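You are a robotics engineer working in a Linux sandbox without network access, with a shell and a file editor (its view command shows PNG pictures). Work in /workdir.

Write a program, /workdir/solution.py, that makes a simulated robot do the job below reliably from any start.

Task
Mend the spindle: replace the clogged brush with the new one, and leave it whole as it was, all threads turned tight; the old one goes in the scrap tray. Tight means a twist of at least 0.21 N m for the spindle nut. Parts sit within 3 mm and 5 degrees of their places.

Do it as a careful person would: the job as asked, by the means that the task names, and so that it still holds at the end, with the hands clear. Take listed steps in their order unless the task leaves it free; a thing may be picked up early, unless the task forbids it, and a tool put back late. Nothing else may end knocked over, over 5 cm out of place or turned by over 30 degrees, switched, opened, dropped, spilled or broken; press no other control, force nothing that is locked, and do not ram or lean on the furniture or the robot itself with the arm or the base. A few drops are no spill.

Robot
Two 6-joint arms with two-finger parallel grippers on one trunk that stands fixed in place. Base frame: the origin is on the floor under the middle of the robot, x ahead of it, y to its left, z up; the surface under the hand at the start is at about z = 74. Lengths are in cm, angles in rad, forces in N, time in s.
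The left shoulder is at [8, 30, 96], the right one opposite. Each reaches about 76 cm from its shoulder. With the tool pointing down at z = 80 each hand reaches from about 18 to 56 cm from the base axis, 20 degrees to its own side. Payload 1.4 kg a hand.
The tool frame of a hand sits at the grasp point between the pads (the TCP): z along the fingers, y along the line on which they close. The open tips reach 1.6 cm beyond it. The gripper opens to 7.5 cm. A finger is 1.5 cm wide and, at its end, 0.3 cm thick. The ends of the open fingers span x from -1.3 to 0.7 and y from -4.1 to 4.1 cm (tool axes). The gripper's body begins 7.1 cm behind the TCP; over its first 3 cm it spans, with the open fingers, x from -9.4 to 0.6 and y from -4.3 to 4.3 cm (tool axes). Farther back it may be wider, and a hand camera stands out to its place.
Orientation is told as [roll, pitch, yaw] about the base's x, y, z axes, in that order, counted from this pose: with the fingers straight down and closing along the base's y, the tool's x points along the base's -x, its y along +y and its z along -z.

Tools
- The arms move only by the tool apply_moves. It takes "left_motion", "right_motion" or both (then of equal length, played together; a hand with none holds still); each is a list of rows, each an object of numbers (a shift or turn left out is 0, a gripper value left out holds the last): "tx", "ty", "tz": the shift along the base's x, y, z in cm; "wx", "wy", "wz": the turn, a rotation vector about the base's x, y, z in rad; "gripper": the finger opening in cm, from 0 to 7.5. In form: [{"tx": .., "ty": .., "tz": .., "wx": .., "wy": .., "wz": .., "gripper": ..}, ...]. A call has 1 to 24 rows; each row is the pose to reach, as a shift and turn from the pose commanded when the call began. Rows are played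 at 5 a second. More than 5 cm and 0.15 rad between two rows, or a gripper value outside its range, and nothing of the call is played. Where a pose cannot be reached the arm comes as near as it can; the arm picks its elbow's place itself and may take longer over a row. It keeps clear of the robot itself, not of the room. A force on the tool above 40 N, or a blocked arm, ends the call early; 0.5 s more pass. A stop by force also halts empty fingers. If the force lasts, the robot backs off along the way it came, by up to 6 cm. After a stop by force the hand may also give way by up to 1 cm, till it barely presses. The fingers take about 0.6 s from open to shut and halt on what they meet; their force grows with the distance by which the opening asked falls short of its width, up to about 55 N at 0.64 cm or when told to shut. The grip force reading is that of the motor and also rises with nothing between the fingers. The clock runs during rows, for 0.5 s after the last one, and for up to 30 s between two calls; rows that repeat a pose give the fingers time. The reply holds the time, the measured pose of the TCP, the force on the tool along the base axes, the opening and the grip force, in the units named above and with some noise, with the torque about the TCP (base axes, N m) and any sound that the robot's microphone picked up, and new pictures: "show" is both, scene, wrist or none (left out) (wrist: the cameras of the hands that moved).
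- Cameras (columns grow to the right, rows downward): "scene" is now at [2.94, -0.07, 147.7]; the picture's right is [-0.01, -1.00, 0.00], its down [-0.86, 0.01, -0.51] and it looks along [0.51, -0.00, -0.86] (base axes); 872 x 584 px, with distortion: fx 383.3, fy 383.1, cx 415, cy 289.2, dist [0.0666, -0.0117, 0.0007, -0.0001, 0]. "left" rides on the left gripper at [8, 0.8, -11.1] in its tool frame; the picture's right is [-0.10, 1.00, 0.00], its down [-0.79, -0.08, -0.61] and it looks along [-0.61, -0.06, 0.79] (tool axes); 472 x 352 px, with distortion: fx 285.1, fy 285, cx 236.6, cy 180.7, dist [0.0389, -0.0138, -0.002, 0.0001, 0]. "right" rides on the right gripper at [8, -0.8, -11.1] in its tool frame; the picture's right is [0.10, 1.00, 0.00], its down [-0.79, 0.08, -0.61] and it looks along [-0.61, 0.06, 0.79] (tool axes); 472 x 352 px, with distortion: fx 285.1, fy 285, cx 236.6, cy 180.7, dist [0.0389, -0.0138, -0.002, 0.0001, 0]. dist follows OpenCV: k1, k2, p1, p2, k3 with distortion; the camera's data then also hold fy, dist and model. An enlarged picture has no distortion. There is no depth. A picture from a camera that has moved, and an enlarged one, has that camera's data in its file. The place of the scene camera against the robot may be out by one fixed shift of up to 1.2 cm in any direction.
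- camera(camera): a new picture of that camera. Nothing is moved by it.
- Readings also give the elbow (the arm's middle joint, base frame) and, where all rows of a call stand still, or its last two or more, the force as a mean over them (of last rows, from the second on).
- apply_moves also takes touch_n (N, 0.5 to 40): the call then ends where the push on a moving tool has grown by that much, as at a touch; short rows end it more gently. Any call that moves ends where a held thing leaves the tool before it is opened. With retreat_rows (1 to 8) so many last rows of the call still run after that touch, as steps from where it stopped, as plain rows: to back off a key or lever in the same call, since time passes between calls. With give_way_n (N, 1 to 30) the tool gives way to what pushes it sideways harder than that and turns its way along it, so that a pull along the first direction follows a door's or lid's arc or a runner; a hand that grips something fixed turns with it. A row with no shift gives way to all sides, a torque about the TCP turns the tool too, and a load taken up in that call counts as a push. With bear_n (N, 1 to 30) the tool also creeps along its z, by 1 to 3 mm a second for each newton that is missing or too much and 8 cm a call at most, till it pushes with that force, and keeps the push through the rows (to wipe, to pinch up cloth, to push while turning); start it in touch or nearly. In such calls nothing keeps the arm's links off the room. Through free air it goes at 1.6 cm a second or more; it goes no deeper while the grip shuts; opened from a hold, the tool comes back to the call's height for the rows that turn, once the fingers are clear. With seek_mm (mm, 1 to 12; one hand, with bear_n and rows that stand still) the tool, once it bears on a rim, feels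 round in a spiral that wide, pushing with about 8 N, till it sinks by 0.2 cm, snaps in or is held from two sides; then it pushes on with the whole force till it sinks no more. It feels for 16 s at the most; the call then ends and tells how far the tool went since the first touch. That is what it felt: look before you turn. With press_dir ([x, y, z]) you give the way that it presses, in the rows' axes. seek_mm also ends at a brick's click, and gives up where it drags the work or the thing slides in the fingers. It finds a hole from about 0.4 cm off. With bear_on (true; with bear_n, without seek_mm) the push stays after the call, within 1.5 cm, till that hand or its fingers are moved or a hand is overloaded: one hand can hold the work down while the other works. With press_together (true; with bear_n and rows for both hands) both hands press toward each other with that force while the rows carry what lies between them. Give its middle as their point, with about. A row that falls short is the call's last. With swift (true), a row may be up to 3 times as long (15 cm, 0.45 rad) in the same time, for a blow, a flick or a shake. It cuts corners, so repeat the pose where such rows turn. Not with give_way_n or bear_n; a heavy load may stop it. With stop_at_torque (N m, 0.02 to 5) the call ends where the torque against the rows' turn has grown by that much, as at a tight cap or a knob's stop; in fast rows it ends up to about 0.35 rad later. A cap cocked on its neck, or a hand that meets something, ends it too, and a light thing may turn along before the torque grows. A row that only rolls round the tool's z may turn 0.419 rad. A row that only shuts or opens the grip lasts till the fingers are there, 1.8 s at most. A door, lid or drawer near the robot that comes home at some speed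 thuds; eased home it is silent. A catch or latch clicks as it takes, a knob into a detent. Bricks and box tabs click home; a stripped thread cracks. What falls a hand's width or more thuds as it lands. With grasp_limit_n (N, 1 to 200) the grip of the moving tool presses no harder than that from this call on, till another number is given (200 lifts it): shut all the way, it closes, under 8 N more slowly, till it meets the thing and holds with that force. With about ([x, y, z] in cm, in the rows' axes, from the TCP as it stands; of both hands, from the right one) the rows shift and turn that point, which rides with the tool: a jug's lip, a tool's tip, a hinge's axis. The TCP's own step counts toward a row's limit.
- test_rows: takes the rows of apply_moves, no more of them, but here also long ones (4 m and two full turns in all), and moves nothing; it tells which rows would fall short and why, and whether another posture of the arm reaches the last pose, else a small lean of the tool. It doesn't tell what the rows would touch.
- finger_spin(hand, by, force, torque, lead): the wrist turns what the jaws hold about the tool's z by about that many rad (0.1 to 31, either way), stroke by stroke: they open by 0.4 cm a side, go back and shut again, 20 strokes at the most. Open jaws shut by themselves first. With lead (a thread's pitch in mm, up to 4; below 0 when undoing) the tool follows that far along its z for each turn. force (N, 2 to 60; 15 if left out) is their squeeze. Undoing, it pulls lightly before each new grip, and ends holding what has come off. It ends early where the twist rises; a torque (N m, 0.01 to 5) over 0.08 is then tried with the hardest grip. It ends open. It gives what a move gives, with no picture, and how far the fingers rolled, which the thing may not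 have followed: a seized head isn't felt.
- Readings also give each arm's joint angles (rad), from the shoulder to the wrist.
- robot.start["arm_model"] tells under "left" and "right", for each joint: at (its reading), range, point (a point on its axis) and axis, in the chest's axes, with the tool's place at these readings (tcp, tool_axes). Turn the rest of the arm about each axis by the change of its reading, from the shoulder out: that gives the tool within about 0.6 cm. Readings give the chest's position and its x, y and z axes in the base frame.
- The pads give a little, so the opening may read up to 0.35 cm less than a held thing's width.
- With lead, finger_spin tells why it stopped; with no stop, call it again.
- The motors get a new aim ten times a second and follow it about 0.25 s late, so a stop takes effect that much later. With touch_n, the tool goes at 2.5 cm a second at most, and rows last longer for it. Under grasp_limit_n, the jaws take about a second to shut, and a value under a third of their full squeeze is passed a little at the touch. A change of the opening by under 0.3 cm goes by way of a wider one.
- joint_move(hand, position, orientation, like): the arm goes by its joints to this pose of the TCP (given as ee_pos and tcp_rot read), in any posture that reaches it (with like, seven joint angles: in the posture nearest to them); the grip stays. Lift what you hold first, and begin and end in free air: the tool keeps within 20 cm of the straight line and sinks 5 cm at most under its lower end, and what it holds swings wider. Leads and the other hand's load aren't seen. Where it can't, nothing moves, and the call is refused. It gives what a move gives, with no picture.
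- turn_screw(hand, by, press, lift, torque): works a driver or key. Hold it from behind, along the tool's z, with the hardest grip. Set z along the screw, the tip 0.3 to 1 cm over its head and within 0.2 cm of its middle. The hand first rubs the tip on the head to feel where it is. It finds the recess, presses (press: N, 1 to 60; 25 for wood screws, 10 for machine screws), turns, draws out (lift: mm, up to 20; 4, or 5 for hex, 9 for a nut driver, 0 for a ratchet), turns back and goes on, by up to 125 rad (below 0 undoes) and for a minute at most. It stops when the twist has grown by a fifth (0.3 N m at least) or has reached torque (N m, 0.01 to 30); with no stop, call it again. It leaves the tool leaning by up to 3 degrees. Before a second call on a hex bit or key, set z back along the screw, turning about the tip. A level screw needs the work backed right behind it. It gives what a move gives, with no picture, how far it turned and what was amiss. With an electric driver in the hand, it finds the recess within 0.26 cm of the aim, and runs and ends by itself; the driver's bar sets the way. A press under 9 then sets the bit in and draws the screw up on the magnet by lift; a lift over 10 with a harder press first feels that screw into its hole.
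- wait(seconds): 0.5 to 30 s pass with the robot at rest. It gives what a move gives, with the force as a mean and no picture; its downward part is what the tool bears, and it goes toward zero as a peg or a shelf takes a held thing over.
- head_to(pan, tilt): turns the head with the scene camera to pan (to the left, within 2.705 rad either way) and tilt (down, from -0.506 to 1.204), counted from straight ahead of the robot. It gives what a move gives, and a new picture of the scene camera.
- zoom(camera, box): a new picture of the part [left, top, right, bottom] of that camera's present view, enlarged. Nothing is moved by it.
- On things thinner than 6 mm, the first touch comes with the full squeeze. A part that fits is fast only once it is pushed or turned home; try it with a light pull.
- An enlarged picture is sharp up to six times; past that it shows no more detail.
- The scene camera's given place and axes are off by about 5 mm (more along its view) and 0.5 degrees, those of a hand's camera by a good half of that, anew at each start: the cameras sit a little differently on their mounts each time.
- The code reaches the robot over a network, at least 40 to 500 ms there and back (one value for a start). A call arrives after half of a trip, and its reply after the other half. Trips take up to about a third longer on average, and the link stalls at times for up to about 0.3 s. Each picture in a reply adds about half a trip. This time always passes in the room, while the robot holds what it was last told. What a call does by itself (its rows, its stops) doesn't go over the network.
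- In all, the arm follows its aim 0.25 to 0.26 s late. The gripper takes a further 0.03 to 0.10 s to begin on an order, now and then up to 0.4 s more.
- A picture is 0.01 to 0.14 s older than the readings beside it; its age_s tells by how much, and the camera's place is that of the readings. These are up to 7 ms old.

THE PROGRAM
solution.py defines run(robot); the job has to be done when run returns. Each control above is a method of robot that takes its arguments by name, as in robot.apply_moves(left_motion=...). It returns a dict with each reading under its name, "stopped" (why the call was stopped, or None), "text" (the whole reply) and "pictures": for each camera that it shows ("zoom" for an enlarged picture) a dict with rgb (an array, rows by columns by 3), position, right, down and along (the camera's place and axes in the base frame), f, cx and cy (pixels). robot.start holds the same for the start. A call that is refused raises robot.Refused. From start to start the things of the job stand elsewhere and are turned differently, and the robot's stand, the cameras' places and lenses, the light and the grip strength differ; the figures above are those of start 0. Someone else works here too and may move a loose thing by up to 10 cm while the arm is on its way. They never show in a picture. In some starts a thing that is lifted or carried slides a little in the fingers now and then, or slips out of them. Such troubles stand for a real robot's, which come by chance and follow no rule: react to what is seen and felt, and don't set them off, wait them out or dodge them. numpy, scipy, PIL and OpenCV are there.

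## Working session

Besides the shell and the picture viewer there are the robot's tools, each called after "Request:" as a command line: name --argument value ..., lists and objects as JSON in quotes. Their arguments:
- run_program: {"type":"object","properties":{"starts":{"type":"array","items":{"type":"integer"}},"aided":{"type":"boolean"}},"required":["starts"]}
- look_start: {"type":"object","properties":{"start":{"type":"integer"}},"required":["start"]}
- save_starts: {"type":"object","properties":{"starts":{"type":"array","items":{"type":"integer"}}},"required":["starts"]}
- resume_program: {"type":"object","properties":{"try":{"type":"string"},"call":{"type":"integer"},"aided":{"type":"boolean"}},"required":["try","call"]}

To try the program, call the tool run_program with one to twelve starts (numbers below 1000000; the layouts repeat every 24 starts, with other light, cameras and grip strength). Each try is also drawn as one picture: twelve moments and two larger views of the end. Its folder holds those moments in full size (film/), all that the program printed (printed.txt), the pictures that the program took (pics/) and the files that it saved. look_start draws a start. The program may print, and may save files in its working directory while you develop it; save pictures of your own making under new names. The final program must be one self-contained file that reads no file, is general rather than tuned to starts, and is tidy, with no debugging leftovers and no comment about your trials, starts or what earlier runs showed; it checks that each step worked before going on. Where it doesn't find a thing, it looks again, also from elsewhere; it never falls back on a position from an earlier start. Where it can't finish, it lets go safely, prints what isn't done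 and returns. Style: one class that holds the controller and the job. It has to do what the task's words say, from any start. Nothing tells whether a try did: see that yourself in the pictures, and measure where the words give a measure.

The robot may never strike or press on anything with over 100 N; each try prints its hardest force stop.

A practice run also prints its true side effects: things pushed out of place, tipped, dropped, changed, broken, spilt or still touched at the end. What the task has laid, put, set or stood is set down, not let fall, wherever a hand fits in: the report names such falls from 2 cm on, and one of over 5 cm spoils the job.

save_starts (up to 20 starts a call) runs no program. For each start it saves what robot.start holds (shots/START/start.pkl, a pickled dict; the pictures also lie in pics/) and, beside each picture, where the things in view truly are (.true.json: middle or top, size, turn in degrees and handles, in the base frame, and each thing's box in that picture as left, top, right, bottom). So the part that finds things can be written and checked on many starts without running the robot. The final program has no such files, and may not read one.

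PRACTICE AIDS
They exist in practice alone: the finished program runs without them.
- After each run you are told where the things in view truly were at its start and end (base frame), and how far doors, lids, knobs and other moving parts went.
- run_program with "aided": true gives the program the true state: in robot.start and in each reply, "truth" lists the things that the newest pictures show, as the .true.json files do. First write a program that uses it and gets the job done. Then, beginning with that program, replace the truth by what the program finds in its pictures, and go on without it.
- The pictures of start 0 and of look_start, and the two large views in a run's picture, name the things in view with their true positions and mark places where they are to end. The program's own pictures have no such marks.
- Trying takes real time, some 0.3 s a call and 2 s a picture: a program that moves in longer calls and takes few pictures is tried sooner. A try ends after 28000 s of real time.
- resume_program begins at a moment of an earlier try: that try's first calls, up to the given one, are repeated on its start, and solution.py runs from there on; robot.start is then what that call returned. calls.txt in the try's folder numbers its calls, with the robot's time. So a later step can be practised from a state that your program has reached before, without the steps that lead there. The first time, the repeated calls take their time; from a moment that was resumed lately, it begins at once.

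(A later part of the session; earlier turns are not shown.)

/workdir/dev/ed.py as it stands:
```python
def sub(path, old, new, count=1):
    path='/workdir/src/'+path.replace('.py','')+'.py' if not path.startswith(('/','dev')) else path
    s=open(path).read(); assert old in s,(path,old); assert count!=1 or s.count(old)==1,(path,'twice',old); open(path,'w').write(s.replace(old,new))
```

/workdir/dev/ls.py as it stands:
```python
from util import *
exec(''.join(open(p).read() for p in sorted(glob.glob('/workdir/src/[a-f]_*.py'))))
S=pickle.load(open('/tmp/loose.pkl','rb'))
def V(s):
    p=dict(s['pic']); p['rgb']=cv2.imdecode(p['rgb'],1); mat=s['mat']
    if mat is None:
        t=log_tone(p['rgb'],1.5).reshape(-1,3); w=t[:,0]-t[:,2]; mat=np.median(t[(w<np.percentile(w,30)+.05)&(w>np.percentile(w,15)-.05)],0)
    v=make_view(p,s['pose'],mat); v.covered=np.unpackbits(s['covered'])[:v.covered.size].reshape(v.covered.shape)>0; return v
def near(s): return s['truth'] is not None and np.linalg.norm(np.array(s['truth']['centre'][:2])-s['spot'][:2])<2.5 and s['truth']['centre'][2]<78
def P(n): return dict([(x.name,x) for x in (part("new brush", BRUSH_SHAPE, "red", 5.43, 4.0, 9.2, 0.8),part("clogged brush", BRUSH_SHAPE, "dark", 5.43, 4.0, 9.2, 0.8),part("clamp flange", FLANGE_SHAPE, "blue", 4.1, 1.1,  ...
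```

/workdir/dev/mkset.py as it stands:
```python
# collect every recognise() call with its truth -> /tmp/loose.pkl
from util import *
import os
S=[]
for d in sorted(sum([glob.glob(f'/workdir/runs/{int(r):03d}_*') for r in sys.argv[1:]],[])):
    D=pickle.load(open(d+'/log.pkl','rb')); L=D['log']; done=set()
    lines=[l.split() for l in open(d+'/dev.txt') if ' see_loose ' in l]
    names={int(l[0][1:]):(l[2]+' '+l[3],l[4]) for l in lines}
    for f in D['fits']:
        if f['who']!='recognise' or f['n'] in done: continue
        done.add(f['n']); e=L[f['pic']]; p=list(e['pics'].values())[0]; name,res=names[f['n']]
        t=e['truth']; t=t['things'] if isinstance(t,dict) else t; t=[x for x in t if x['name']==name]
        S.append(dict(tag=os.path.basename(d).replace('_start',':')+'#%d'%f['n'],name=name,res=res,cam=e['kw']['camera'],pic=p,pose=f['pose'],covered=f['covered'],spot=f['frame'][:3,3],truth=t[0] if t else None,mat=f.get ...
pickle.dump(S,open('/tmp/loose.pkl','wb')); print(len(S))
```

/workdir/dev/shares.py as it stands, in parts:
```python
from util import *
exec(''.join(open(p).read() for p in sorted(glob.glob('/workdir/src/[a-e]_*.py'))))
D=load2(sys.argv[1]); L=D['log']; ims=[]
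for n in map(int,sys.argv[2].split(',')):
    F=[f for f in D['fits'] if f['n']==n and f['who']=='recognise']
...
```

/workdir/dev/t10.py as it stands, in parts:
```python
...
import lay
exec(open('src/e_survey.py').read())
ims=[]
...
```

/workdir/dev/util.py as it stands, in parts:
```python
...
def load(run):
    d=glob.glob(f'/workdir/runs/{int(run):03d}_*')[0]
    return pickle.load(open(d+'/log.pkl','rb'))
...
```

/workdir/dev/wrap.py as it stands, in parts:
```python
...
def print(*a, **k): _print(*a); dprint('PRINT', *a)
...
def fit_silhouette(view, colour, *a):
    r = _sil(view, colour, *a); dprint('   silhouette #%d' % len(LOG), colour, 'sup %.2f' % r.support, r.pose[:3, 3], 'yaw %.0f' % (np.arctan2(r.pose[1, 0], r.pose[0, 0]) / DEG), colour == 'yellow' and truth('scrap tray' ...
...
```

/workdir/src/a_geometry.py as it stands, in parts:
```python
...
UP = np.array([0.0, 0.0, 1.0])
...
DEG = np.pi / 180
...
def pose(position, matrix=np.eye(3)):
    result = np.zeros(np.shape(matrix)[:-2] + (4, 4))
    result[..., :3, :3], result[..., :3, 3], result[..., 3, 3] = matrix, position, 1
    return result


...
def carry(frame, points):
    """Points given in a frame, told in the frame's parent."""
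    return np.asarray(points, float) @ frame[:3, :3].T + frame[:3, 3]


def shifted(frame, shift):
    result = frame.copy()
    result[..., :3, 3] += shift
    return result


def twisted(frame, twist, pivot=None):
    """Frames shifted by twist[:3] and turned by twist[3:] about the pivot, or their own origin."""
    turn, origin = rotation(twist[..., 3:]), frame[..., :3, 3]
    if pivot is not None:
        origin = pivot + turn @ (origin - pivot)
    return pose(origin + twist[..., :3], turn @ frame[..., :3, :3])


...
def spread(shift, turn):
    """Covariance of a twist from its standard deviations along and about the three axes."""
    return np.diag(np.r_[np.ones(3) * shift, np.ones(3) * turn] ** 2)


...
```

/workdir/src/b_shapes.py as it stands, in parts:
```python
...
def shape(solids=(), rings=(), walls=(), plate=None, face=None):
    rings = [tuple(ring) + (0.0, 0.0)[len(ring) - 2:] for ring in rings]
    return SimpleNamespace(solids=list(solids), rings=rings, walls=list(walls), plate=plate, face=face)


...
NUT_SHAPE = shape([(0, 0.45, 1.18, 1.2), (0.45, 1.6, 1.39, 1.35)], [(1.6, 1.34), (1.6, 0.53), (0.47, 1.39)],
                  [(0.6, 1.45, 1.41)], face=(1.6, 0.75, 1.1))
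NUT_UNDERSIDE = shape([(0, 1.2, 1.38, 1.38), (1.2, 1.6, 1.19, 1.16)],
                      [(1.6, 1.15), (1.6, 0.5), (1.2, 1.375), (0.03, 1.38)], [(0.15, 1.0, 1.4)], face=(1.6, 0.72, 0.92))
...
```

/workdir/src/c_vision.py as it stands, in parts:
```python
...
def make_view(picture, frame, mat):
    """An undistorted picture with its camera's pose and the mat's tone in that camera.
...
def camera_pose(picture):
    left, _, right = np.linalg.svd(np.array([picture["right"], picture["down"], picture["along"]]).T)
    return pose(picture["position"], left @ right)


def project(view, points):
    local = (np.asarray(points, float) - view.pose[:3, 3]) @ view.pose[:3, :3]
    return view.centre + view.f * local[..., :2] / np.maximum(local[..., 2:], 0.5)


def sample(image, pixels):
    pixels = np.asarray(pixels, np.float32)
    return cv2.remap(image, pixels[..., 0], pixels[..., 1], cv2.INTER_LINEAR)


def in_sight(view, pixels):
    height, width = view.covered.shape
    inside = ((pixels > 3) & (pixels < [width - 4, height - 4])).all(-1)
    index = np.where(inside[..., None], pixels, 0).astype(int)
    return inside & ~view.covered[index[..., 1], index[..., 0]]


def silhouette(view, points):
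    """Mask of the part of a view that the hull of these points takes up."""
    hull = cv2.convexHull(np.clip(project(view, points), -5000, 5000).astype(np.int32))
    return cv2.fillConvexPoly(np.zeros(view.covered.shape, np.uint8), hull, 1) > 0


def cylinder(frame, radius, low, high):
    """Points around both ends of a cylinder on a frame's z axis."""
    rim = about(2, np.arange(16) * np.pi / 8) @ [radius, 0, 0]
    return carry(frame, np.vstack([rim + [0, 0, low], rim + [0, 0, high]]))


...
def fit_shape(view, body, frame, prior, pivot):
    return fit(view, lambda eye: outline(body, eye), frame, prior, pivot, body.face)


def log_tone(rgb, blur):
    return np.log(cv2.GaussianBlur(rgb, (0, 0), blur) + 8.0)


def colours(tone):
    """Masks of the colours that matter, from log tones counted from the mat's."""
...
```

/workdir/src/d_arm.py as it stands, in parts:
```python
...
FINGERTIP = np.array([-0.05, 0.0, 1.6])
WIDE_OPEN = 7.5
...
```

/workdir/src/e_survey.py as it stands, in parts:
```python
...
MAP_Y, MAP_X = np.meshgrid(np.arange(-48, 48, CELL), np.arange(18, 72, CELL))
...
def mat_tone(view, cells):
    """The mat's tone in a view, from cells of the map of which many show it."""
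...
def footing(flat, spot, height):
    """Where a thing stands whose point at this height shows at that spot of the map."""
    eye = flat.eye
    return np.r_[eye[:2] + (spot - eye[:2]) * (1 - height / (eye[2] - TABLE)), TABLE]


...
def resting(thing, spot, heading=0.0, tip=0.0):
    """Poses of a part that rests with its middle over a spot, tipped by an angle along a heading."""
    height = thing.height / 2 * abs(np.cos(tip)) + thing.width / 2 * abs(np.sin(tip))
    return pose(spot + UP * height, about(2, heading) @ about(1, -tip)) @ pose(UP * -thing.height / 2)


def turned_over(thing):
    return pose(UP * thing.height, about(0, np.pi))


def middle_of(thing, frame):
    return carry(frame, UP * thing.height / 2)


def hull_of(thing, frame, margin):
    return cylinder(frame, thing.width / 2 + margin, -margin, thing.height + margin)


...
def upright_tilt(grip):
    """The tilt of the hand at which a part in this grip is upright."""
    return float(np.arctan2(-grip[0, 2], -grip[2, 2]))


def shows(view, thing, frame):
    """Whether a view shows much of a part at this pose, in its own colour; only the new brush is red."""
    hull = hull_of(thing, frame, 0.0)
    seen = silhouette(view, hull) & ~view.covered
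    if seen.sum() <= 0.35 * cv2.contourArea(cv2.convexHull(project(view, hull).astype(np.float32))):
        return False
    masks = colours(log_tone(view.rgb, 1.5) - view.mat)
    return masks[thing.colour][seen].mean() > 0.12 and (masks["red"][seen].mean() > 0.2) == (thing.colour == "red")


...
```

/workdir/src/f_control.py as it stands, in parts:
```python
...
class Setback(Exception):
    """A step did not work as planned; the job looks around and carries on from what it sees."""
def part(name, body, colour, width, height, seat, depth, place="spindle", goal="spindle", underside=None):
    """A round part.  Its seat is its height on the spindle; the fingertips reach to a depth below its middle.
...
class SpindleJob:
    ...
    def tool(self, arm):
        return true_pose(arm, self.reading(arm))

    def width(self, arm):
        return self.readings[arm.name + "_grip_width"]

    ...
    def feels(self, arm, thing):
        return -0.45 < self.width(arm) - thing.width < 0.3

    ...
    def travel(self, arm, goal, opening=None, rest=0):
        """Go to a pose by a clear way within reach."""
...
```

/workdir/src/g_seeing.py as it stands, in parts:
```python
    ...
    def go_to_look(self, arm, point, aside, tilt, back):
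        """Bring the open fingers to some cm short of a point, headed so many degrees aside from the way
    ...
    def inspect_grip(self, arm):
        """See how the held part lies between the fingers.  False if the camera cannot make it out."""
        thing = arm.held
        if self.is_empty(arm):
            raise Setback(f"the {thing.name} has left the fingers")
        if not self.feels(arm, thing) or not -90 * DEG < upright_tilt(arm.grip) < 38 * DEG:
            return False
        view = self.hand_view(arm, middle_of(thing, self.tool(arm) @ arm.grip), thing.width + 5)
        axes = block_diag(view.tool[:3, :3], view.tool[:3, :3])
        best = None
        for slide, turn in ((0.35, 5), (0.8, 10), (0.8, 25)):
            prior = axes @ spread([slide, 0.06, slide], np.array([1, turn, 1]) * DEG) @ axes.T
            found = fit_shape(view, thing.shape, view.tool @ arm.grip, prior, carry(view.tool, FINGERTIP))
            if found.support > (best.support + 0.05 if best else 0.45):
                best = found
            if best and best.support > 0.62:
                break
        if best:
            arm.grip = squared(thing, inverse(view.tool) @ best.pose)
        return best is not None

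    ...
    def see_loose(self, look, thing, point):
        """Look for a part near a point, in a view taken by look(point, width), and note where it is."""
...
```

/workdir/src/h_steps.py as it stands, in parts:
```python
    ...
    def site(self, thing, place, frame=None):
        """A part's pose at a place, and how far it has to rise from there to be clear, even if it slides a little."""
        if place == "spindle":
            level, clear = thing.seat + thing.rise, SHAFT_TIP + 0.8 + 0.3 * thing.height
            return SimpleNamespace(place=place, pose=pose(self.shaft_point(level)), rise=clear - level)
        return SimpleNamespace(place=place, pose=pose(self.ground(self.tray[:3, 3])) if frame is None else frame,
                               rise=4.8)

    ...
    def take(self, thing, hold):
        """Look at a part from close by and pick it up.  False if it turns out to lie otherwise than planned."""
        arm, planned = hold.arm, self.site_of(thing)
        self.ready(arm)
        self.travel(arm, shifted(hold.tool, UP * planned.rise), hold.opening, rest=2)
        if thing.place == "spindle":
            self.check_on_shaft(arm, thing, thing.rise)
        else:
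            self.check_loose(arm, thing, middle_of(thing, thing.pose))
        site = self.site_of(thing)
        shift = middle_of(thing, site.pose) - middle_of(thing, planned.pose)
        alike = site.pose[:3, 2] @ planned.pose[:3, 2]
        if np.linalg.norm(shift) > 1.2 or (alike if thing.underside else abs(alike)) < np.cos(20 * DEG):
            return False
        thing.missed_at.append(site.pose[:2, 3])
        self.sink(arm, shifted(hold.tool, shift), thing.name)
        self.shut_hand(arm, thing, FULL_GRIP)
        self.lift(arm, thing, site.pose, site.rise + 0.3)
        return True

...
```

```bash
cd /workdir && python - <<'E'
import sys; sys.path.insert(0,'dev')
from ed import sub
s=open('src/e_survey.py').read(); i=s.index('def shows(')
s=s[:i]+'''def share_seen(view, thing, frame):
    """The mask of a part at this pose as far as a view shows it, and which share of the part that is."""
    hull = hull_of(thing, frame, 0.0)
    seen = silhouette(view, hull) & ~view.covered
    return seen, seen.sum() / cv2.contourArea(cv2.convexHull(project(view, hull).astype(np.float32)))


def shows(view, thing, frame):
    """Whether a view shows much of a part at this pose, in its own colour; only the new brush is red."""
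    seen, share = share_seen(view, thing, frame)
    masks = colours(log_tone(view.rgb, 1.5) - view.mat)
    return (share > 0.35 and masks[thing.colour][seen].mean() > 0.12
            and (masks["red"][seen].mean() > 0.2) == (thing.colour == "red"))


def facing(view, thing, frame):
    """Cosine of the angle by which a part's top is turned away from a camera."""
    toward = view.pose[:3, 3] - middle_of(thing, frame)
    return frame[:3, 2] @ toward / np.linalg.norm(toward)


def ridged(view, thing, frame):
    """Share of the spokes across a part's top that meet an edge, as they do where it is really its underside."""
    radii = np.arange(thing.shape.face[1], thing.width / 2 - 0.15, 0.04)
    pixels = project(view, [cylinder(frame, radius, thing.height, thing.height)[:16] for radius in radii])
    tone = sample(view.tone, pixels)
    crossed = np.linalg.norm(tone[2:] - tone[:-2], axis=2).max(0) > 1.6 * view.faint
    seen = in_sight(view, pixels).all(0)
    return (crossed & seen).sum() / max(1, seen.sum())


def fit_part(view, thing, frame, prior, pivot, trust=0.0):
    """Fit a part by the end that it turns to the camera.  If its ends differ, the picture tells which
    one that is; the end that the expected pose turns to the camera has a lead of trust in this."""
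    over = turned_over(thing)
    if facing(view, thing, frame) < 0:
        frame, trust = frame @ over, -trust
    found = fit_shape(view, thing.shape, frame, prior, pivot)
    found.score = found.support
    if thing.underside:
        found.score += trust - 0.4 * ridged(view, thing, found.pose)
        for start in (frame, found.pose):
            other = fit_shape(view, thing.underside, start, prior, pivot)
            if other.support > found.score:
                found, other.score, other.pose = other, other.support, other.pose @ over
    return found


def recognise(view, thing, spot):
    """The pose of a loose part near a spot, however it lies; None if the view does not show it.
    Edges that are seen only from the side are too easily those of something else."""
    points = np.vstack([cylinder(np.eye(4), radius, low, high) for low, high, radius, _ in thing.shape.solids])
    standing = fit_silhouette(view, thing.colour, points, [resting(thing, spot)])
    lying = fit_silhouette(view, thing.colour, points, resting(thing, spot, np.arange(12) * np.pi / 12, np.pi / 2))
    trials = [(resting(thing, spot), spread([0.6, 0.6, 0.15], 0.5 * DEG)),
              (standing.pose, spread([0.3, 0.3, 0.25], 0.5 * DEG)),
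              (shifted(standing.pose, UP * 0.5), spread(0.5, 10 * DEG))]
    trials += [(twisted(lying.pose, np.r_[np.zeros(5), turn * DEG], middle_of(thing, lying.pose)),
                spread([0.5, 0.5, 0.25], [2 * DEG, 2 * DEG, 10 * DEG])) for turn in (0, -30, 30, -60, 60, 90)]
    best, to_beat = None, 0.35
    for frame, prior in trials:
        found = fit_part(view, thing, frame, prior, middle_of(thing, frame))
        needed = 0.5 if abs(facing(view, thing, found.pose)) > 0.25 else 0.72
        if found.support > needed and found.score > to_beat:
            best, to_beat = found.pose, found.score + 0.04
        if to_beat > 0.74:
            break
    if best is None and thing.underside is None and lying.gain > standing.gain:
        return lying.pose if lying.support > 0.72 and share_seen(view, thing, lying.pose)[1] > 0.8 else None
    return best
'''
open('src/e_survey.py','w').write(s)
sub('g_seeing','''        if not self.feels(arm, thing) or not -90 * DEG < upright_tilt(arm.grip) < 38 * DEG:
            return False
''','''        if not self.feels(arm, thing) or abs(np.cos(upright_tilt(arm.grip) + 26 * DEG)) < np.cos(64 * DEG):
            return False
''')
sub('g_seeing','''found = fit_shape(view, thing.shape, view.tool @ arm.grip, prior, carry(view.tool, FINGERTIP))''','''found = fit_part(view, thing, view.tool @ arm.grip, prior, carry(view.tool, FINGERTIP), trust=0.08)''')
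sub('h_steps','''        alike = site.pose[:3, 2] @ planned.pose[:3, 2]
        if np.linalg.norm(shift) > 1.2 or (alike if thing.underside else abs(alike)) < np.cos(20 * DEG):''','''        if np.linalg.norm(shift) > 1.2 or abs(site.pose[:3, 2] @ planned.pose[:3, 2]) < np.cos(20 * DEG):''')
E
cat > dev/inhand.py <<'E'
from util import *
exec(''.join(open(p).read() for p in sorted(glob.glob('/workdir/src/[a-f]_*.py'))))
nut=part("spindle nut", NUT_SHAPE, "grey", 2.75, 1.6, 14.3, 0.4, underside=NUT_UNDERSIDE); out=[]
for d in sorted(glob.glob('/workdir/runs/01[678]_*'))[int(sys.argv[1])::2]:
    D=pickle.load(open(d+'/log.pkl','rb')); by={}
    for f in D['fits']:
        if f['who']=='inspect_grip' and f['body']['face'][0]==1.6: by.setdefault(f['n'],f)
    for n,f in by.items():
        p=dict(list(D['log'][f['pic']]['pics'].values())[0]); p['rgb']=cv2.imdecode(p['rgb'],1); v=make_view(p,f['pose'],None)
        v.covered=np.unpackbits(f['covered'])[:v.covered.size].reshape(v.covered.shape)>0
        t=fit_shape(v,NUT_SHAPE,f['frame'],f['prior'],f['pivot']); r=ridged(v,nut,t.pose); u=max(fit_shape(v,NUT_UNDERSIDE,s,f['prior'],f['pivot']).support for s in (f['frame'],t.pose))
        print('%.2f'%(t.support-.4*r-u),d[14:],n,'top %.2f ridged %.2f und %.2f'%(t.support,r,u),flush=True)
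E
(python dev/inhand.py 0 > /tmp/s0 & python dev/inhand.py 1 > /tmp/s1; wait); cat /tmp/s0 /tmp/s1 | sort -n | awk 'NR<12||NR%25==0'
```

```text
-0.55 018_start27 274 top 0.55 ridged 0.87 und 0.75
-0.16 018_start27 271 top 0.70 ridged 0.46 und 0.67
-0.04 016_start6 160 top 0.37 ridged 0.29 und 0.30
0.07 018_start30 81 top 0.59 ridged 0.29 und 0.40
0.09 016_start13 246 top 0.54 ridged 0.29 und 0.33
0.09 016_start6 84 top 0.59 ridged 0.36 und 0.36
0.09 017_start13 189 top 0.55 ridged 0.29 und 0.35
0.09 017_start17 174 top 0.60 ridged 0.29 und 0.39
0.10 018_start27 307 top 0.54 ridged 0.33 und 0.30
0.11 017_start13 82 top 0.60 ridged 0.36 und 0.35
0.11 018_start27 81 top 0.53 ridged 0.29 und 0.30
0.14 016_start13 81 top 0.62 ridged 0.36 und 0.33
0.16 018_start15 171 top 0.60 ridged 0.29 und 0.32
0.18 016_start8 84 top 0.71 ridged 0.29 und 0.41
0.19 017_start4 189 top 0.70 ridged 0.23 und 0.42
0.21 017_start3 172 top 0.72 ridged 0.29 und 0.39
0.24 017_start20 89 top 0.76 ridged 0.29 und 0.40
```

```bash
cd /workdir && python - <<'E'
import sys; sys.path.insert(0,'dev')
from ed import sub
sub('e_survey','''            if other.support > found.score:''','''            if other.support > max(0.5, found.score):''')
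sub('dev/ls.py','''    if mat is None:
        t=log_tone(p['rgb'],1.5).reshape(-1,3); w=t[:,0]-t[:,2]; mat=np.median(t[(w<np.percentile(w,30)+.05)&(w>np.percentile(w,15)-.05)],0)
''','')
sub('dev/mkset.py','''mat=f.get('mat')))''','''mat=f['mat'] if 'mat' in f else mat_of(e['kw']['camera'])))''')
sub('dev/mkset.py','''    lines=[''','''    mats={}
    def mat_of(cam):
        if cam not in mats:
            w=dict(min([q for e in L for q in e['pics'].values() if e['kw'].get('camera')==cam][:8],key=lambda q:q['f'])); w['rgb']=cv2.imdecode(w['rgb'],1)
            mats[cam]=mat_tone(make_view(w,camera_pose(w),None),np.hypot(MAP_X-38,MAP_Y/2)<14)
        return mats[cam]
    lines=[''')
sub('dev/mkset.py','''S=[]
''','''S=[]
exec(''.join(open(p).read() for p in sorted(glob.glob('/workdir/src/[a-e]_*.py'))))
''')
E
python dev/mkset.py 16 17 18
cat > dev/reg.py <<'E'
from ls import *
N=[s for s in S if not (s['tag'].startswith('018:27') and 181<int(s['tag'].split('#')[1])<250)]
for s in N[int(sys.argv[1])::2]:
    th=P(s['name']); v=V(s); r=recognise(v,th,s['spot']); ok=r is not None and shows(v,th,r)
    if not near(s):
        if ok: print('FALSE+',s['tag'],s['name'],s['cam'],middle_of(th,r),s['truth'] and s['truth']['centre'],'tip %.0f'%(np.arccos(r[2,2])/DEG),flush=True)
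    elif not ok: print('MISS',s['tag'],s['name'],s['cam'],'was',s['res'],r is not None,flush=True)
    else:
        tip=np.arccos(np.clip(r[2,2],-1,1))/DEG; t=s['truth']['tilt']; e=abs(tip-t) if th.underside else min(abs(tip-t),abs(180-tip-t))
        if e>8 or t==90: print('TIP',s['tag'],s['name'],s['cam'],'%.0f'%tip,t,'facing %.2f'%facing(v,th,r),flush=True)
E
time (python dev/reg.py 0 > /tmp/s0 & python dev/reg.py 1 > /tmp/s1; wait); cat /tmp/s0 /tmp/s1 | sort
```

```text
564
FALSE+ 016:13#156 clogged brush right [ 34.789 -30.884  75.844] [34.8, -30.5, 76.0] tip 0
FALSE+ 018:23#162 clamp flange right [46.052  5.844 74.67 ] None tip 0
FALSE+ 018:27#300 spindle nut right [ 43.597 -24.911  74.786] [44.1, -24.4, 74.8] tip 1
FALSE+ 018:28#131 clogged brush right [17.241 17.162 76.715] [9.9, -16.6, 7.3] tip 90
FALSE+ 018:28#176 clogged brush right [ 32.549 -40.075  76.715] [9.9, -16.6, 7.3] tip 90
FALSE+ 018:28#191 clogged brush right [ 59.338 -22.552  76.715] [9.9, -16.6, 7.3] tip 90
FALSE+ 018:28#245 clogged brush right [ 64.61  -22.145  76.715] [9.9, -16.6, 7.3] tip 90
FALSE+ 018:28#248 clogged brush right [ 32.568 -40.77   76.715] [9.9, -16.6, 7.3] tip 90
FALSE+ 018:28#250 clogged brush right [ 56.737 -39.602  76.715] [9.9, -16.6, 7.3] tip 90
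FALSE+ 018:28#321 clogged brush right [ 55.903 -39.693  76.715] [9.9, -16.6, 7.3] tip 90
MISS 016:7#187 spindle nut left was False False
MISS 016:7#218 spindle nut left was True False
TIP 018:24#174 spindle nut scene 91 90 facing 0.45
TIP 018:24#178 spindle nut scene 91 90 facing 0.45
TIP 018:24#182 spindle nut scene 91 90 facing 0.45
TIP 018:24#91 spindle nut scene 91 90 facing 0.45
TIP 018:27#264 spindle nut right 89 90 facing -0.87
TIP 018:27#266 spindle nut right 89 90 facing -0.86
real	6m54.415s
user	12m36.316s
sys	0m36.259s
```

```bash
cd /workdir && python - <<'E'
import sys; sys.path.insert(0,'dev')
from ed import sub
sub('g_seeing','''        if not self.see_loose(partial(self.hand_view, arm), thing, point):
            thing.missed_at.append(point[:2])
            raise Setback(f"the {thing.name} is not where it was")
''','''        """See a part near a point from where the hand is; else from elsewhere, and bring the hand back."""
        look, start, opening = partial(self.hand_view, arm), self.tool(arm), self.width(arm)
        if self.see_loose(look, thing, point):
            return
        for aside, tilt in ((0, -20), (-60 * np.sign(arm.base[1]), 0)):
            if self.go_to_look(arm, point + UP * 8, aside, tilt, 1) and self.see_loose(look, thing, point):
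                return self.travel(arm, start, min(opening, WIDE_OPEN), rest=2)
        thing.missed_at.append(point[:2])
        raise Setback(f"the {thing.name} is not where it was")
''')
sub('g_seeing','''        """Spots where a view shows a patch of a part's colour and size."""''','''        """Spots, not yet tried in vain, where a view shows a patch of a part's colour and size."""''')
sub('g_seeing','''        return [footing(flat, each.mean(0), thing.height / 2) for each in found[:4]]
''','''        spots = [footing(flat, each.mean(0), thing.height / 2) for each in found]
        return [spot for spot in spots if not missed(thing, spot)][:4]
''')
sub('g_seeing','''            spots += [] if thing.pose is None else [middle_of(thing, thing.pose)]
            spots = [spot for spot in spots if all(np.linalg.norm(spot[:2] - each) > 1 for each in thing.missed_at)]
''','''            if thing.pose is not None and not missed(thing, middle_of(thing, thing.pose)):
                spots.append(middle_of(thing, thing.pose))
''')
sub('f_control','''def tilt_cost(''','''def missed(thing, spot):
    return any(np.linalg.norm(spot[:2] - each) < 1 for each in thing.missed_at)


def tilt_cost(''')
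E
awk 'length>120{print FILENAME": "FNR}' src/*.py; grep -n "missed_at" src/*.py | cut -c1-150; awk '/DEV drop/{p=1} p' runs/018_start29/dev.txt | grep -B3 -A6 "did not come up" | grep -v "fit[0-9]" | sed 's/  */ /g; s/stopped in row.*measured one//' | cut -c1-220
```

```text
src/f_control.py:22:    missed_at lists the points where a close look or the fingers did not find it."""
src/f_control.py:25:                           place=place, pose=None, rise=0.0, missed_at=[])
src/f_control.py:29:    return any(np.linalg.norm(spot[:2] - each) < 1 for each in thing.missed_at)
src/g_seeing.py:169:        thing.missed_at.append(point[:2])
src/h_steps.py:116:        thing.place, thing.rise, thing.missed_at = "hand", 0.0, []
src/h_steps.py:142:        thing.missed_at.append(site.pose[:2, 3])
 #165 shut_hand ['clamp flange', 200] -> t 324.1 tip [-11.68 -0.53 0.44] rot [-0.035, -0.342, -0.375] F [-0.5, 1.4, 0.8] T [0.0, 0.05, 0.0] w 3.99 56.0
 #167 t=328.1 STOPPED=']
 #167 glide ['.'] ->  held [-11.78 -0.34 4.95] lean [ 0.34 -0.05] true [32.7, -1.9, 74.5] 0 t 328.1 tip [-11.66 -0.39 5.3 ] rot [-0.031, -0.335, -0.37] F [2.6, -3.2, -1.6] T [0.07, -0.03, 0.0] w 2.26 0.1
PRINT Setback: the clamp flange did not come up ().
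#167 t=328.1 free_hands []
 #167 inspect_grip [] -> False held [-11.78 -0.34 4.95] lean [ 0.34 -0.05] true [32.7, -1.9, 74.5] 0 t 328.1 tip [-11.66 -0.39 5.3 ] rot [-0.031, -0.335, -0.37] F [2.6, -3.2, -1.6] T [0.07, -0.03, 0.0] w 2.26 0.1
#167 t=328.1 put_aside ['left']
 bare #169 True [ 38. -14. 74.]
#169 t=331.6 set_down ['left', '.', 0.0, 1.6]
PRINT Setback: the clamp flange has left the fingers.
```

```bash
cd /workdir && wc -l src/*.py && cat src/f_control.py
```

```text
   94 src/a_geometry.py
   42 src/b_shapes.py
  240 src/c_vision.py
  179 src/d_arm.py
  195 src/e_survey.py
  270 src/f_control.py
  278 src/g_seeing.py
  461 src/h_steps.py
    4 src/z_run.py
 1763 total


# ---------------------------------------------------------------------------- the job

PITCH, THREAD_LENGTH = 0.125, 0.75
TIGHT_ENOUGH, TIGHTEN_TO = 0.32, 0.40
FULL_GRIP, TURNING_GRIP, CARRYING_GRIP = 200, 30, 14
LEAST_TILT, MOST_TILT = -38 * DEG, 45 * DEG
USUAL_TILTS = np.array([12, 16, 20, 25, 30, 35]) * DEG
ALL_TILTS = np.r_[LEAST_TILT, np.array([-30, -20, -10, 0, 6]) * DEG, USUAL_TILTS, 40 * DEG, MOST_TILT]
ASIDES = np.arange(-90, 91, 10) * DEG
ROUNDS, STEPS, RETRIES = 16, 20, 4


class Setback(Exception):
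    """A step did not work as planned; the job looks around and carries on from what it sees."""


def part(name, body, colour, width, height, seat, depth, place="spindle", goal="spindle", underside=None):
    """A round part.  Its seat is its height on the spindle; the fingertips reach to a depth below its middle.
    Its place is one of spindle, hand, table, tray and lost; rise is how high it sits above its seat;
    missed_at lists the points where a close look or the fingers did not find it."""
    return SimpleNamespace(name=name, shape=body, underside=underside, colour=colour, width=width, height=height,
                           seat=seat, depth=depth, opening=min(WIDE_OPEN, width + 2.6), goal=goal,
                           place=place, pose=None, rise=0.0, missed_at=[])


def missed(thing, spot):
    return any(np.linalg.norm(spot[:2] - each) < 1 for each in thing.missed_at)


def tilt_cost(tilt, tip):
    """Cost of an unusual tilt of the hand, and of a tip with which a part has to be put down."""
    return 3 * (np.hypot(1, (tilt / DEG - 12) / 16) - 1) + 0.3 * abs(tip) / DEG


class SpindleJob:
    def __init__(self, robot):
        self.robot = robot
        self.readings = dict(robot.start)
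        self.arms = [self.describe_arm(name) for name in ("left", "right")]
        self.new = part("new brush", BRUSH_SHAPE, "red", 5.43, 4.0, 9.2, 0.8, place="lost")
        self.old = part("clogged brush", BRUSH_SHAPE, "dark", 5.43, 4.0, 9.2, 0.8, goal="tray")
        self.flange = part("clamp flange", FLANGE_SHAPE, "blue", 4.1, 1.1, 13.2, 0.35)
        self.nut = part("spindle nut", NUT_SHAPE, "grey", 2.75, 1.6, 14.3, 0.4, underside=NUT_UNDERSIDE)
        self.parts = [self.new, self.old, self.flange, self.nut]
        self.head = SimpleNamespace(lens=None, correction=np.eye(4), mat=None, first_tone=None)
        self.spindle = self.tray = self.leaflet = self.free_mat = None
        self.tight = False

    # ------------------------------------------------------------------------ moving

    def describe_arm(self, name):
        points = np.array(self.readings["arm_model"][name]["point"]) + self.readings["chest position"]
        arm = SimpleNamespace(name=name, base=np.r_[points[0, :2], points[1, 2]], sightings=[],
                              held=None, grip=None, mat=None, mount_known=False,
                              lens=self.readings["pictures"][name])
        arm.aim = self.reading(arm)
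        arm.mount = arm.given_mount = inverse(arm.aim) @ camera_pose(arm.lens)
        return arm

    def call(self, control, **arguments):
        reply = getattr(self.robot, control)(**arguments)
        self.readings.update(reply)
        return reply

    def reading(self, arm):
        roll, pitch, yaw = self.readings[arm.name + "_tcp_rot"]
        turn = about(2, yaw) @ about(1, pitch) @ about(0, roll) @ FINGERS_DOWN
        return pose(self.readings[arm.name + "_ee_pos"], turn)

    def tool(self, arm):
        return true_pose(arm, self.reading(arm))

    def width(self, arm):
        return self.readings[arm.name + "_grip_width"]

    def twist_felt(self, arm):
        """The torque about the vertical that the hand feels, positive when it is held back tightening."""
        return self.readings[arm.name + "_wrist_torque"][2]

    def play(self, arm, readings, opening=None, **options):
        """Move from the arm's last aim through these readings, one a row.  Tells why it stopped, if it did."""
        size = int(np.ceil(len(readings) / np.ceil(len(readings) / 24)))
        for first in range(0, len(readings), size):
            batch = readings[first:first + size]
            rows = [dict(zip(("tx", "ty", "tz", "wx", "wy", "wz"), map(float, twist_between(arm.aim, row))))
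                    for row in batch]
            if opening is not None:
                rows[0]["gripper"] = float(opening)
            stopped = self.call("apply_moves", **{arm.name + "_motion": rows}, **options)["stopped"]
            arm.aim = self.reading(arm) if stopped else batch[-1]
            if stopped:
                return stopped
        return None

    def glide(self, arm, *tools, pace=3.0, rest=0, **options):
        """Move straight from pose to pose at pace cm a row, then stand still for some rows."""
        rows = [arm.aim]
        for tool in tools:
            goal = reading_for(arm, tool)
            twist = twist_between(rows[-1], goal)
            length = max(np.linalg.norm(twist[:3]) / pace, np.linalg.norm(twist[3:]) / 0.14)
            rows += list(straight(rows[-1], goal, eased(length)))
        return self.play(arm, rows[1:] + rows[-1:] * rest, **options)

    def nudge(self, arm, shift, pace=0.5, rest=2, **options):
        """Shift the arm's aim, keeping whatever load it has."""
        shares = eased(np.linalg.norm(shift) / pace)
        rows = [shifted(arm.aim, share * np.asarray(shift)) for share in shares]
        return self.play(arm, rows + rows[-1:] * rest, **options)

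    def open_hand(self, arm, opening):
        self.play(arm, [arm.aim] * 2, opening)
        arm.held = None

    def shut_hand(self, arm, thing, force):
        self.play(arm, [arm.aim] * 3, 0, grasp_limit_n=force)
        if not self.feels(arm, thing):
            raise Setback(f"the fingers did not shut on the {thing.name}")

    def squeeze(self, arm, force):
        if self.play(arm, [arm.aim] * 2, 0, grasp_limit_n=force) or self.is_empty(arm):
            raise Setback(f"the {arm.held.name} has left the fingers")

    def feels(self, arm, thing):
        return -0.45 < self.width(arm) - thing.width < 0.3

    def is_empty(self, arm):
        """Whether the fingers have shut on nothing, or only on the shaft."""
        return self.width(arm) < (1.5 if self.around_shaft(arm) else 0.6)

    def lowest(self, arm):
        """The height above the table of the lowest point of the hand and its load."""
        return self.headroom(self.tool(arm), self.riders(arm, None))

    def around_shaft(self, arm):
        """Whether the fingers or their load are not yet clear above the shaft."""
        aside = (carry(self.tool(arm), FINGERTIP) - self.shaft_point(0))[:2]
        return np.linalg.norm(aside) < 3 and self.lowest(arm) < SHAFT_TIP + 0.5

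    def back_off(self, arm):
        """Rise straight up till the hand and its load are clear of the shaft, or of the table."""
        rise = (SHAFT_TIP + 1.4 if self.around_shaft(arm) else 4.8) - self.lowest(arm)
        if rise > 0.5:
            self.glide(arm, shifted(self.tool(arm), UP * rise), pace=1.2, rest=2)

    def loose(self, but=None):
        return [each for each in self.parts if each.place in ("table", "tray") and each is not but]

    def gaps(self, tools, balls, taking=None):
        """Least distance of balls that ride on the tool from each thing in the room, the spindle's column first."""
        points = balls[:, :3] @ np.swapaxes(tools[..., :3, :3], -1, -2) + tools[..., None, :3, 3]
        height = points[..., 2] - TABLE

        def post(point, radius, top):
            return np.maximum(np.linalg.norm(points[..., :2] - point[:2], axis=-1) - radius, height - top)

        def box(frame, half):
            return (abs(carry(inverse(frame), points)[..., :2]) - half).max(-1)

        column = [(4.0, 6.8), (2.0, 9.2), (0.6, SHAFT_TIP)]
        column += [(each.width / 2, each.seat + each.rise + each.height) for each in self.parts
                   if each.place in ("spindle", "lost") and each is not taking]
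        plate = [np.maximum(box(self.spindle, SPINDLE.plate[:2]), height - SPINDLE.plate[3])]
        plate += [post(carry(self.spindle, [x, y, 0]), 0.6, 1.55) for x, y in BOLTS]
        gaps = [np.min([post(self.shaft_point(0), *level) for level in column], axis=0), np.min(plate, axis=0),
                np.maximum(points[..., 0] - STAND_EDGE, points[..., 2] - STAND_TOP)]
        for each in self.loose(but=taking):
            hull, middle = hull_of(each, each.pose, 0.0), middle_of(each, each.pose)
            gaps.append(post(middle, np.linalg.norm((hull - middle)[:, :2], axis=1).max(), hull[:, 2].max() - TABLE))
        if self.tray is not None:
            gaps.append(np.maximum(abs(box(self.tray, TRAY_HALF) + 0.15) - 0.15, height - TRAY_RIM))
        if self.leaflet is not None:
            local = carry(inverse(self.leaflet.pose), points)
            face = height * np.sin(LEAFLET_LEAN) - (local[..., 0] + 0.7) * np.cos(LEAFLET_LEAN)
            gaps.append(np.max([face, height - 27, abs(local[..., 1]) - self.leaflet.half], axis=0))
        return np.stack([(gap - balls[:, 3]).min(-1) for gap in gaps], axis=-1)

    def headroom(self, tools, balls):
        """Least height of balls that ride on the tool above the table."""
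        return (tools[..., 2, :3] @ balls[:, :3].T - balls[:, 3]).min(-1) + tools[..., 2, 3] - TABLE

    def slack(self, arm, tools):
        return posture(arm.base, reading_for(arm, tools)).slack

    def riders(self, arm, opening):
        """Balls that fill out the hand and the underside of what it holds."""
        balls = hand_balls(max(self.width(arm), opening or 0))
        if arm.held is None:
            return balls
        rim = cylinder(arm.grip, arm.held.width / 2 - 0.5, 0.5, arm.held.height - 0.5)[::2]
        ends = carry(arm.grip, [[0, 0, 0.5], [0, 0, arm.held.height - 0.5]])
        return np.vstack([balls, np.c_[np.vstack([rim, ends]), np.full(len(rim) + 2, 0.5)]])

    def heading_to(self, arm, point):
        return float(np.arctan2(point[1] - arm.base[1], point[0] - arm.base[0]))

    def hand_heading(self, arm):
        return heading_of(self.tool(arm))

    def route(self, arm, goal, balls, easing):
        """Tool poses, one a row, on the best clear way to a pose; None if there is none.  A held part is
        kept low over the table.  easing (0 to 1) tells how far the hand takes an easy tilt on the way."""
        ends = np.array([true_pose(arm, arm.aim), goal])
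        angles = Rotation.from_matrix(ends[:, :3, :3] @ FINGERS_DOWN).as_euler("xyz")
        ahead = np.array([self.heading_to(arm, end[:3, 3]) for end in ends])
        angles[:, 2] = ahead + wrap(angles[:, 2] - ahead)

        def tools_at(ways):
            """Poses for rows of: the share of the way across, the height, a pull toward the shoulder."""
            blend = np.c_[1 - ways[:, 0], ways[:, 0]]
            points, turns = blend @ ends[:, :3, 3], blend @ angles
            turns[:, 1] -= easing * np.sin(np.pi * ways[:, 0]) ** 0.5 * (turns[:, 1] + 20 * DEG)
            back = (arm.base - points)[:, :2]
            points = np.c_[points[:, :2] + back * (ways[:, 2] / np.linalg.norm(back, axis=1))[:, None], ways[:, 1]]
            return pose(points, Rotation.from_euler("xyz", turns).as_matrix() @ FINGERS_DOWN)

        across = np.linalg.norm(ends[1, :2, 3] - ends[0, :2, 3])
        shares = np.linspace(0, 1, 2 + int(max(across / 1.6, np.ptp(angles, axis=0).max() / 0.12, 16 * easing)))
        heights = np.unique(np.r_[TABLE + np.arange(3, 28, 1.5), ends[:, 2, 3]])
        grid = np.stack(np.meshgrid(shares, heights, np.arange(0, 12.1, 2), indexing="ij"), axis=-1)
        first, last = (0, heights.searchsorted(ends[0, 2, 3]), 0), (-1, heights.searchsorted(ends[1, 2, 3]), 0)
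        tools = tools_at(grid.reshape(-1, 3)).reshape(grid.shape[:3] + (4, 4))
        gaps, slack, above = self.gaps(tools, balls), self.slack(arm, tools), self.headroom(tools, balls)
        cost = 1 + 3 * (np.maximum(0, 1.8 - gaps) ** 2).sum(-1) + 40 * np.maximum(0, 0.08 - slack)
        cost += abs(above - 4.5) / 3 if arm.held else np.maximum(0, 7 - above) / 2
        cost[(gaps < np.minimum(0.5, np.minimum(gaps[first], gaps[last]) - 0.1)).any(-1)
             | (slack < min(0.0, slack[first], slack[last])) | (above < min(1.5, above[first], above[last]))] = np.inf
        way = cheapest_way(tools[..., :3, 3], cost, first, last)
        if way is None:
            return None
        way = grid[tuple(way.T)]
        way[1:-1] = gaussian_filter1d(way, 0.7, axis=0, mode="nearest")[1:-1]
        way = np.array([np.interp(np.arange(0, len(way) - 0.99, 0.125), np.arange(len(way)), each) for each in way.T])
        tools = tools_at(way.T)
        steps = np.array([twist_between(a, b) for a, b in zip(tools, tools[1:])])
        rows = np.maximum(np.linalg.norm(steps[:, :3], axis=1) / (2.0 if arm.held else 3.2),
                          np.linalg.norm(steps[:, 3:], axis=1) / 0.12)
        reached = np.r_[0, np.cumsum(rows + 1e-6)]
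        return tools[np.minimum(reached.searchsorted(eased(reached[-1]) * reached[-1]), len(tools) - 1)]

    def travel(self, arm, goal, opening=None, rest=0):
        """Go to a pose by a clear way within reach."""
        self.back_off(arm)
        if self.around_shaft(arm):
            raise Setback("the hand does not come clear of the shaft")
        balls = self.riders(arm, opening)
        tools = self.route(arm, goal, balls, 0)
        if tools is None:
            tools = self.route(arm, goal, balls, 1)
        if tools is None:
            raise Setback("there is no clear way for the hand")
        rows = list(reading_for(arm, tools))
        stopped = self.play(arm, rows + rows[-1:] * rest, opening)
        if stopped:
            raise Setback(f"the hand was stopped on its way ({stopped})")
        lag = twist_between(arm.aim, self.reading(arm))
        if rest:
            arm.aim = twisted(arm.aim, lag * (1.0 if np.linalg.norm(lag[:3]) > 1.5 else 0.2))

    def park(self, arm):
        heading = np.sign(arm.base[1]) * 30 * DEG
        goal = hand_over(arm.base + about(2, heading) @ [23, 0, 0], heading, 10 * DEG)
        if np.linalg.norm(self.tool(arm)[:3, 3] - goal[:3, 3]) < 4:
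            return
        if self.spindle is None:
            self.glide(arm, goal, pace=4.0)
        else:
            self.travel(arm, goal)
```

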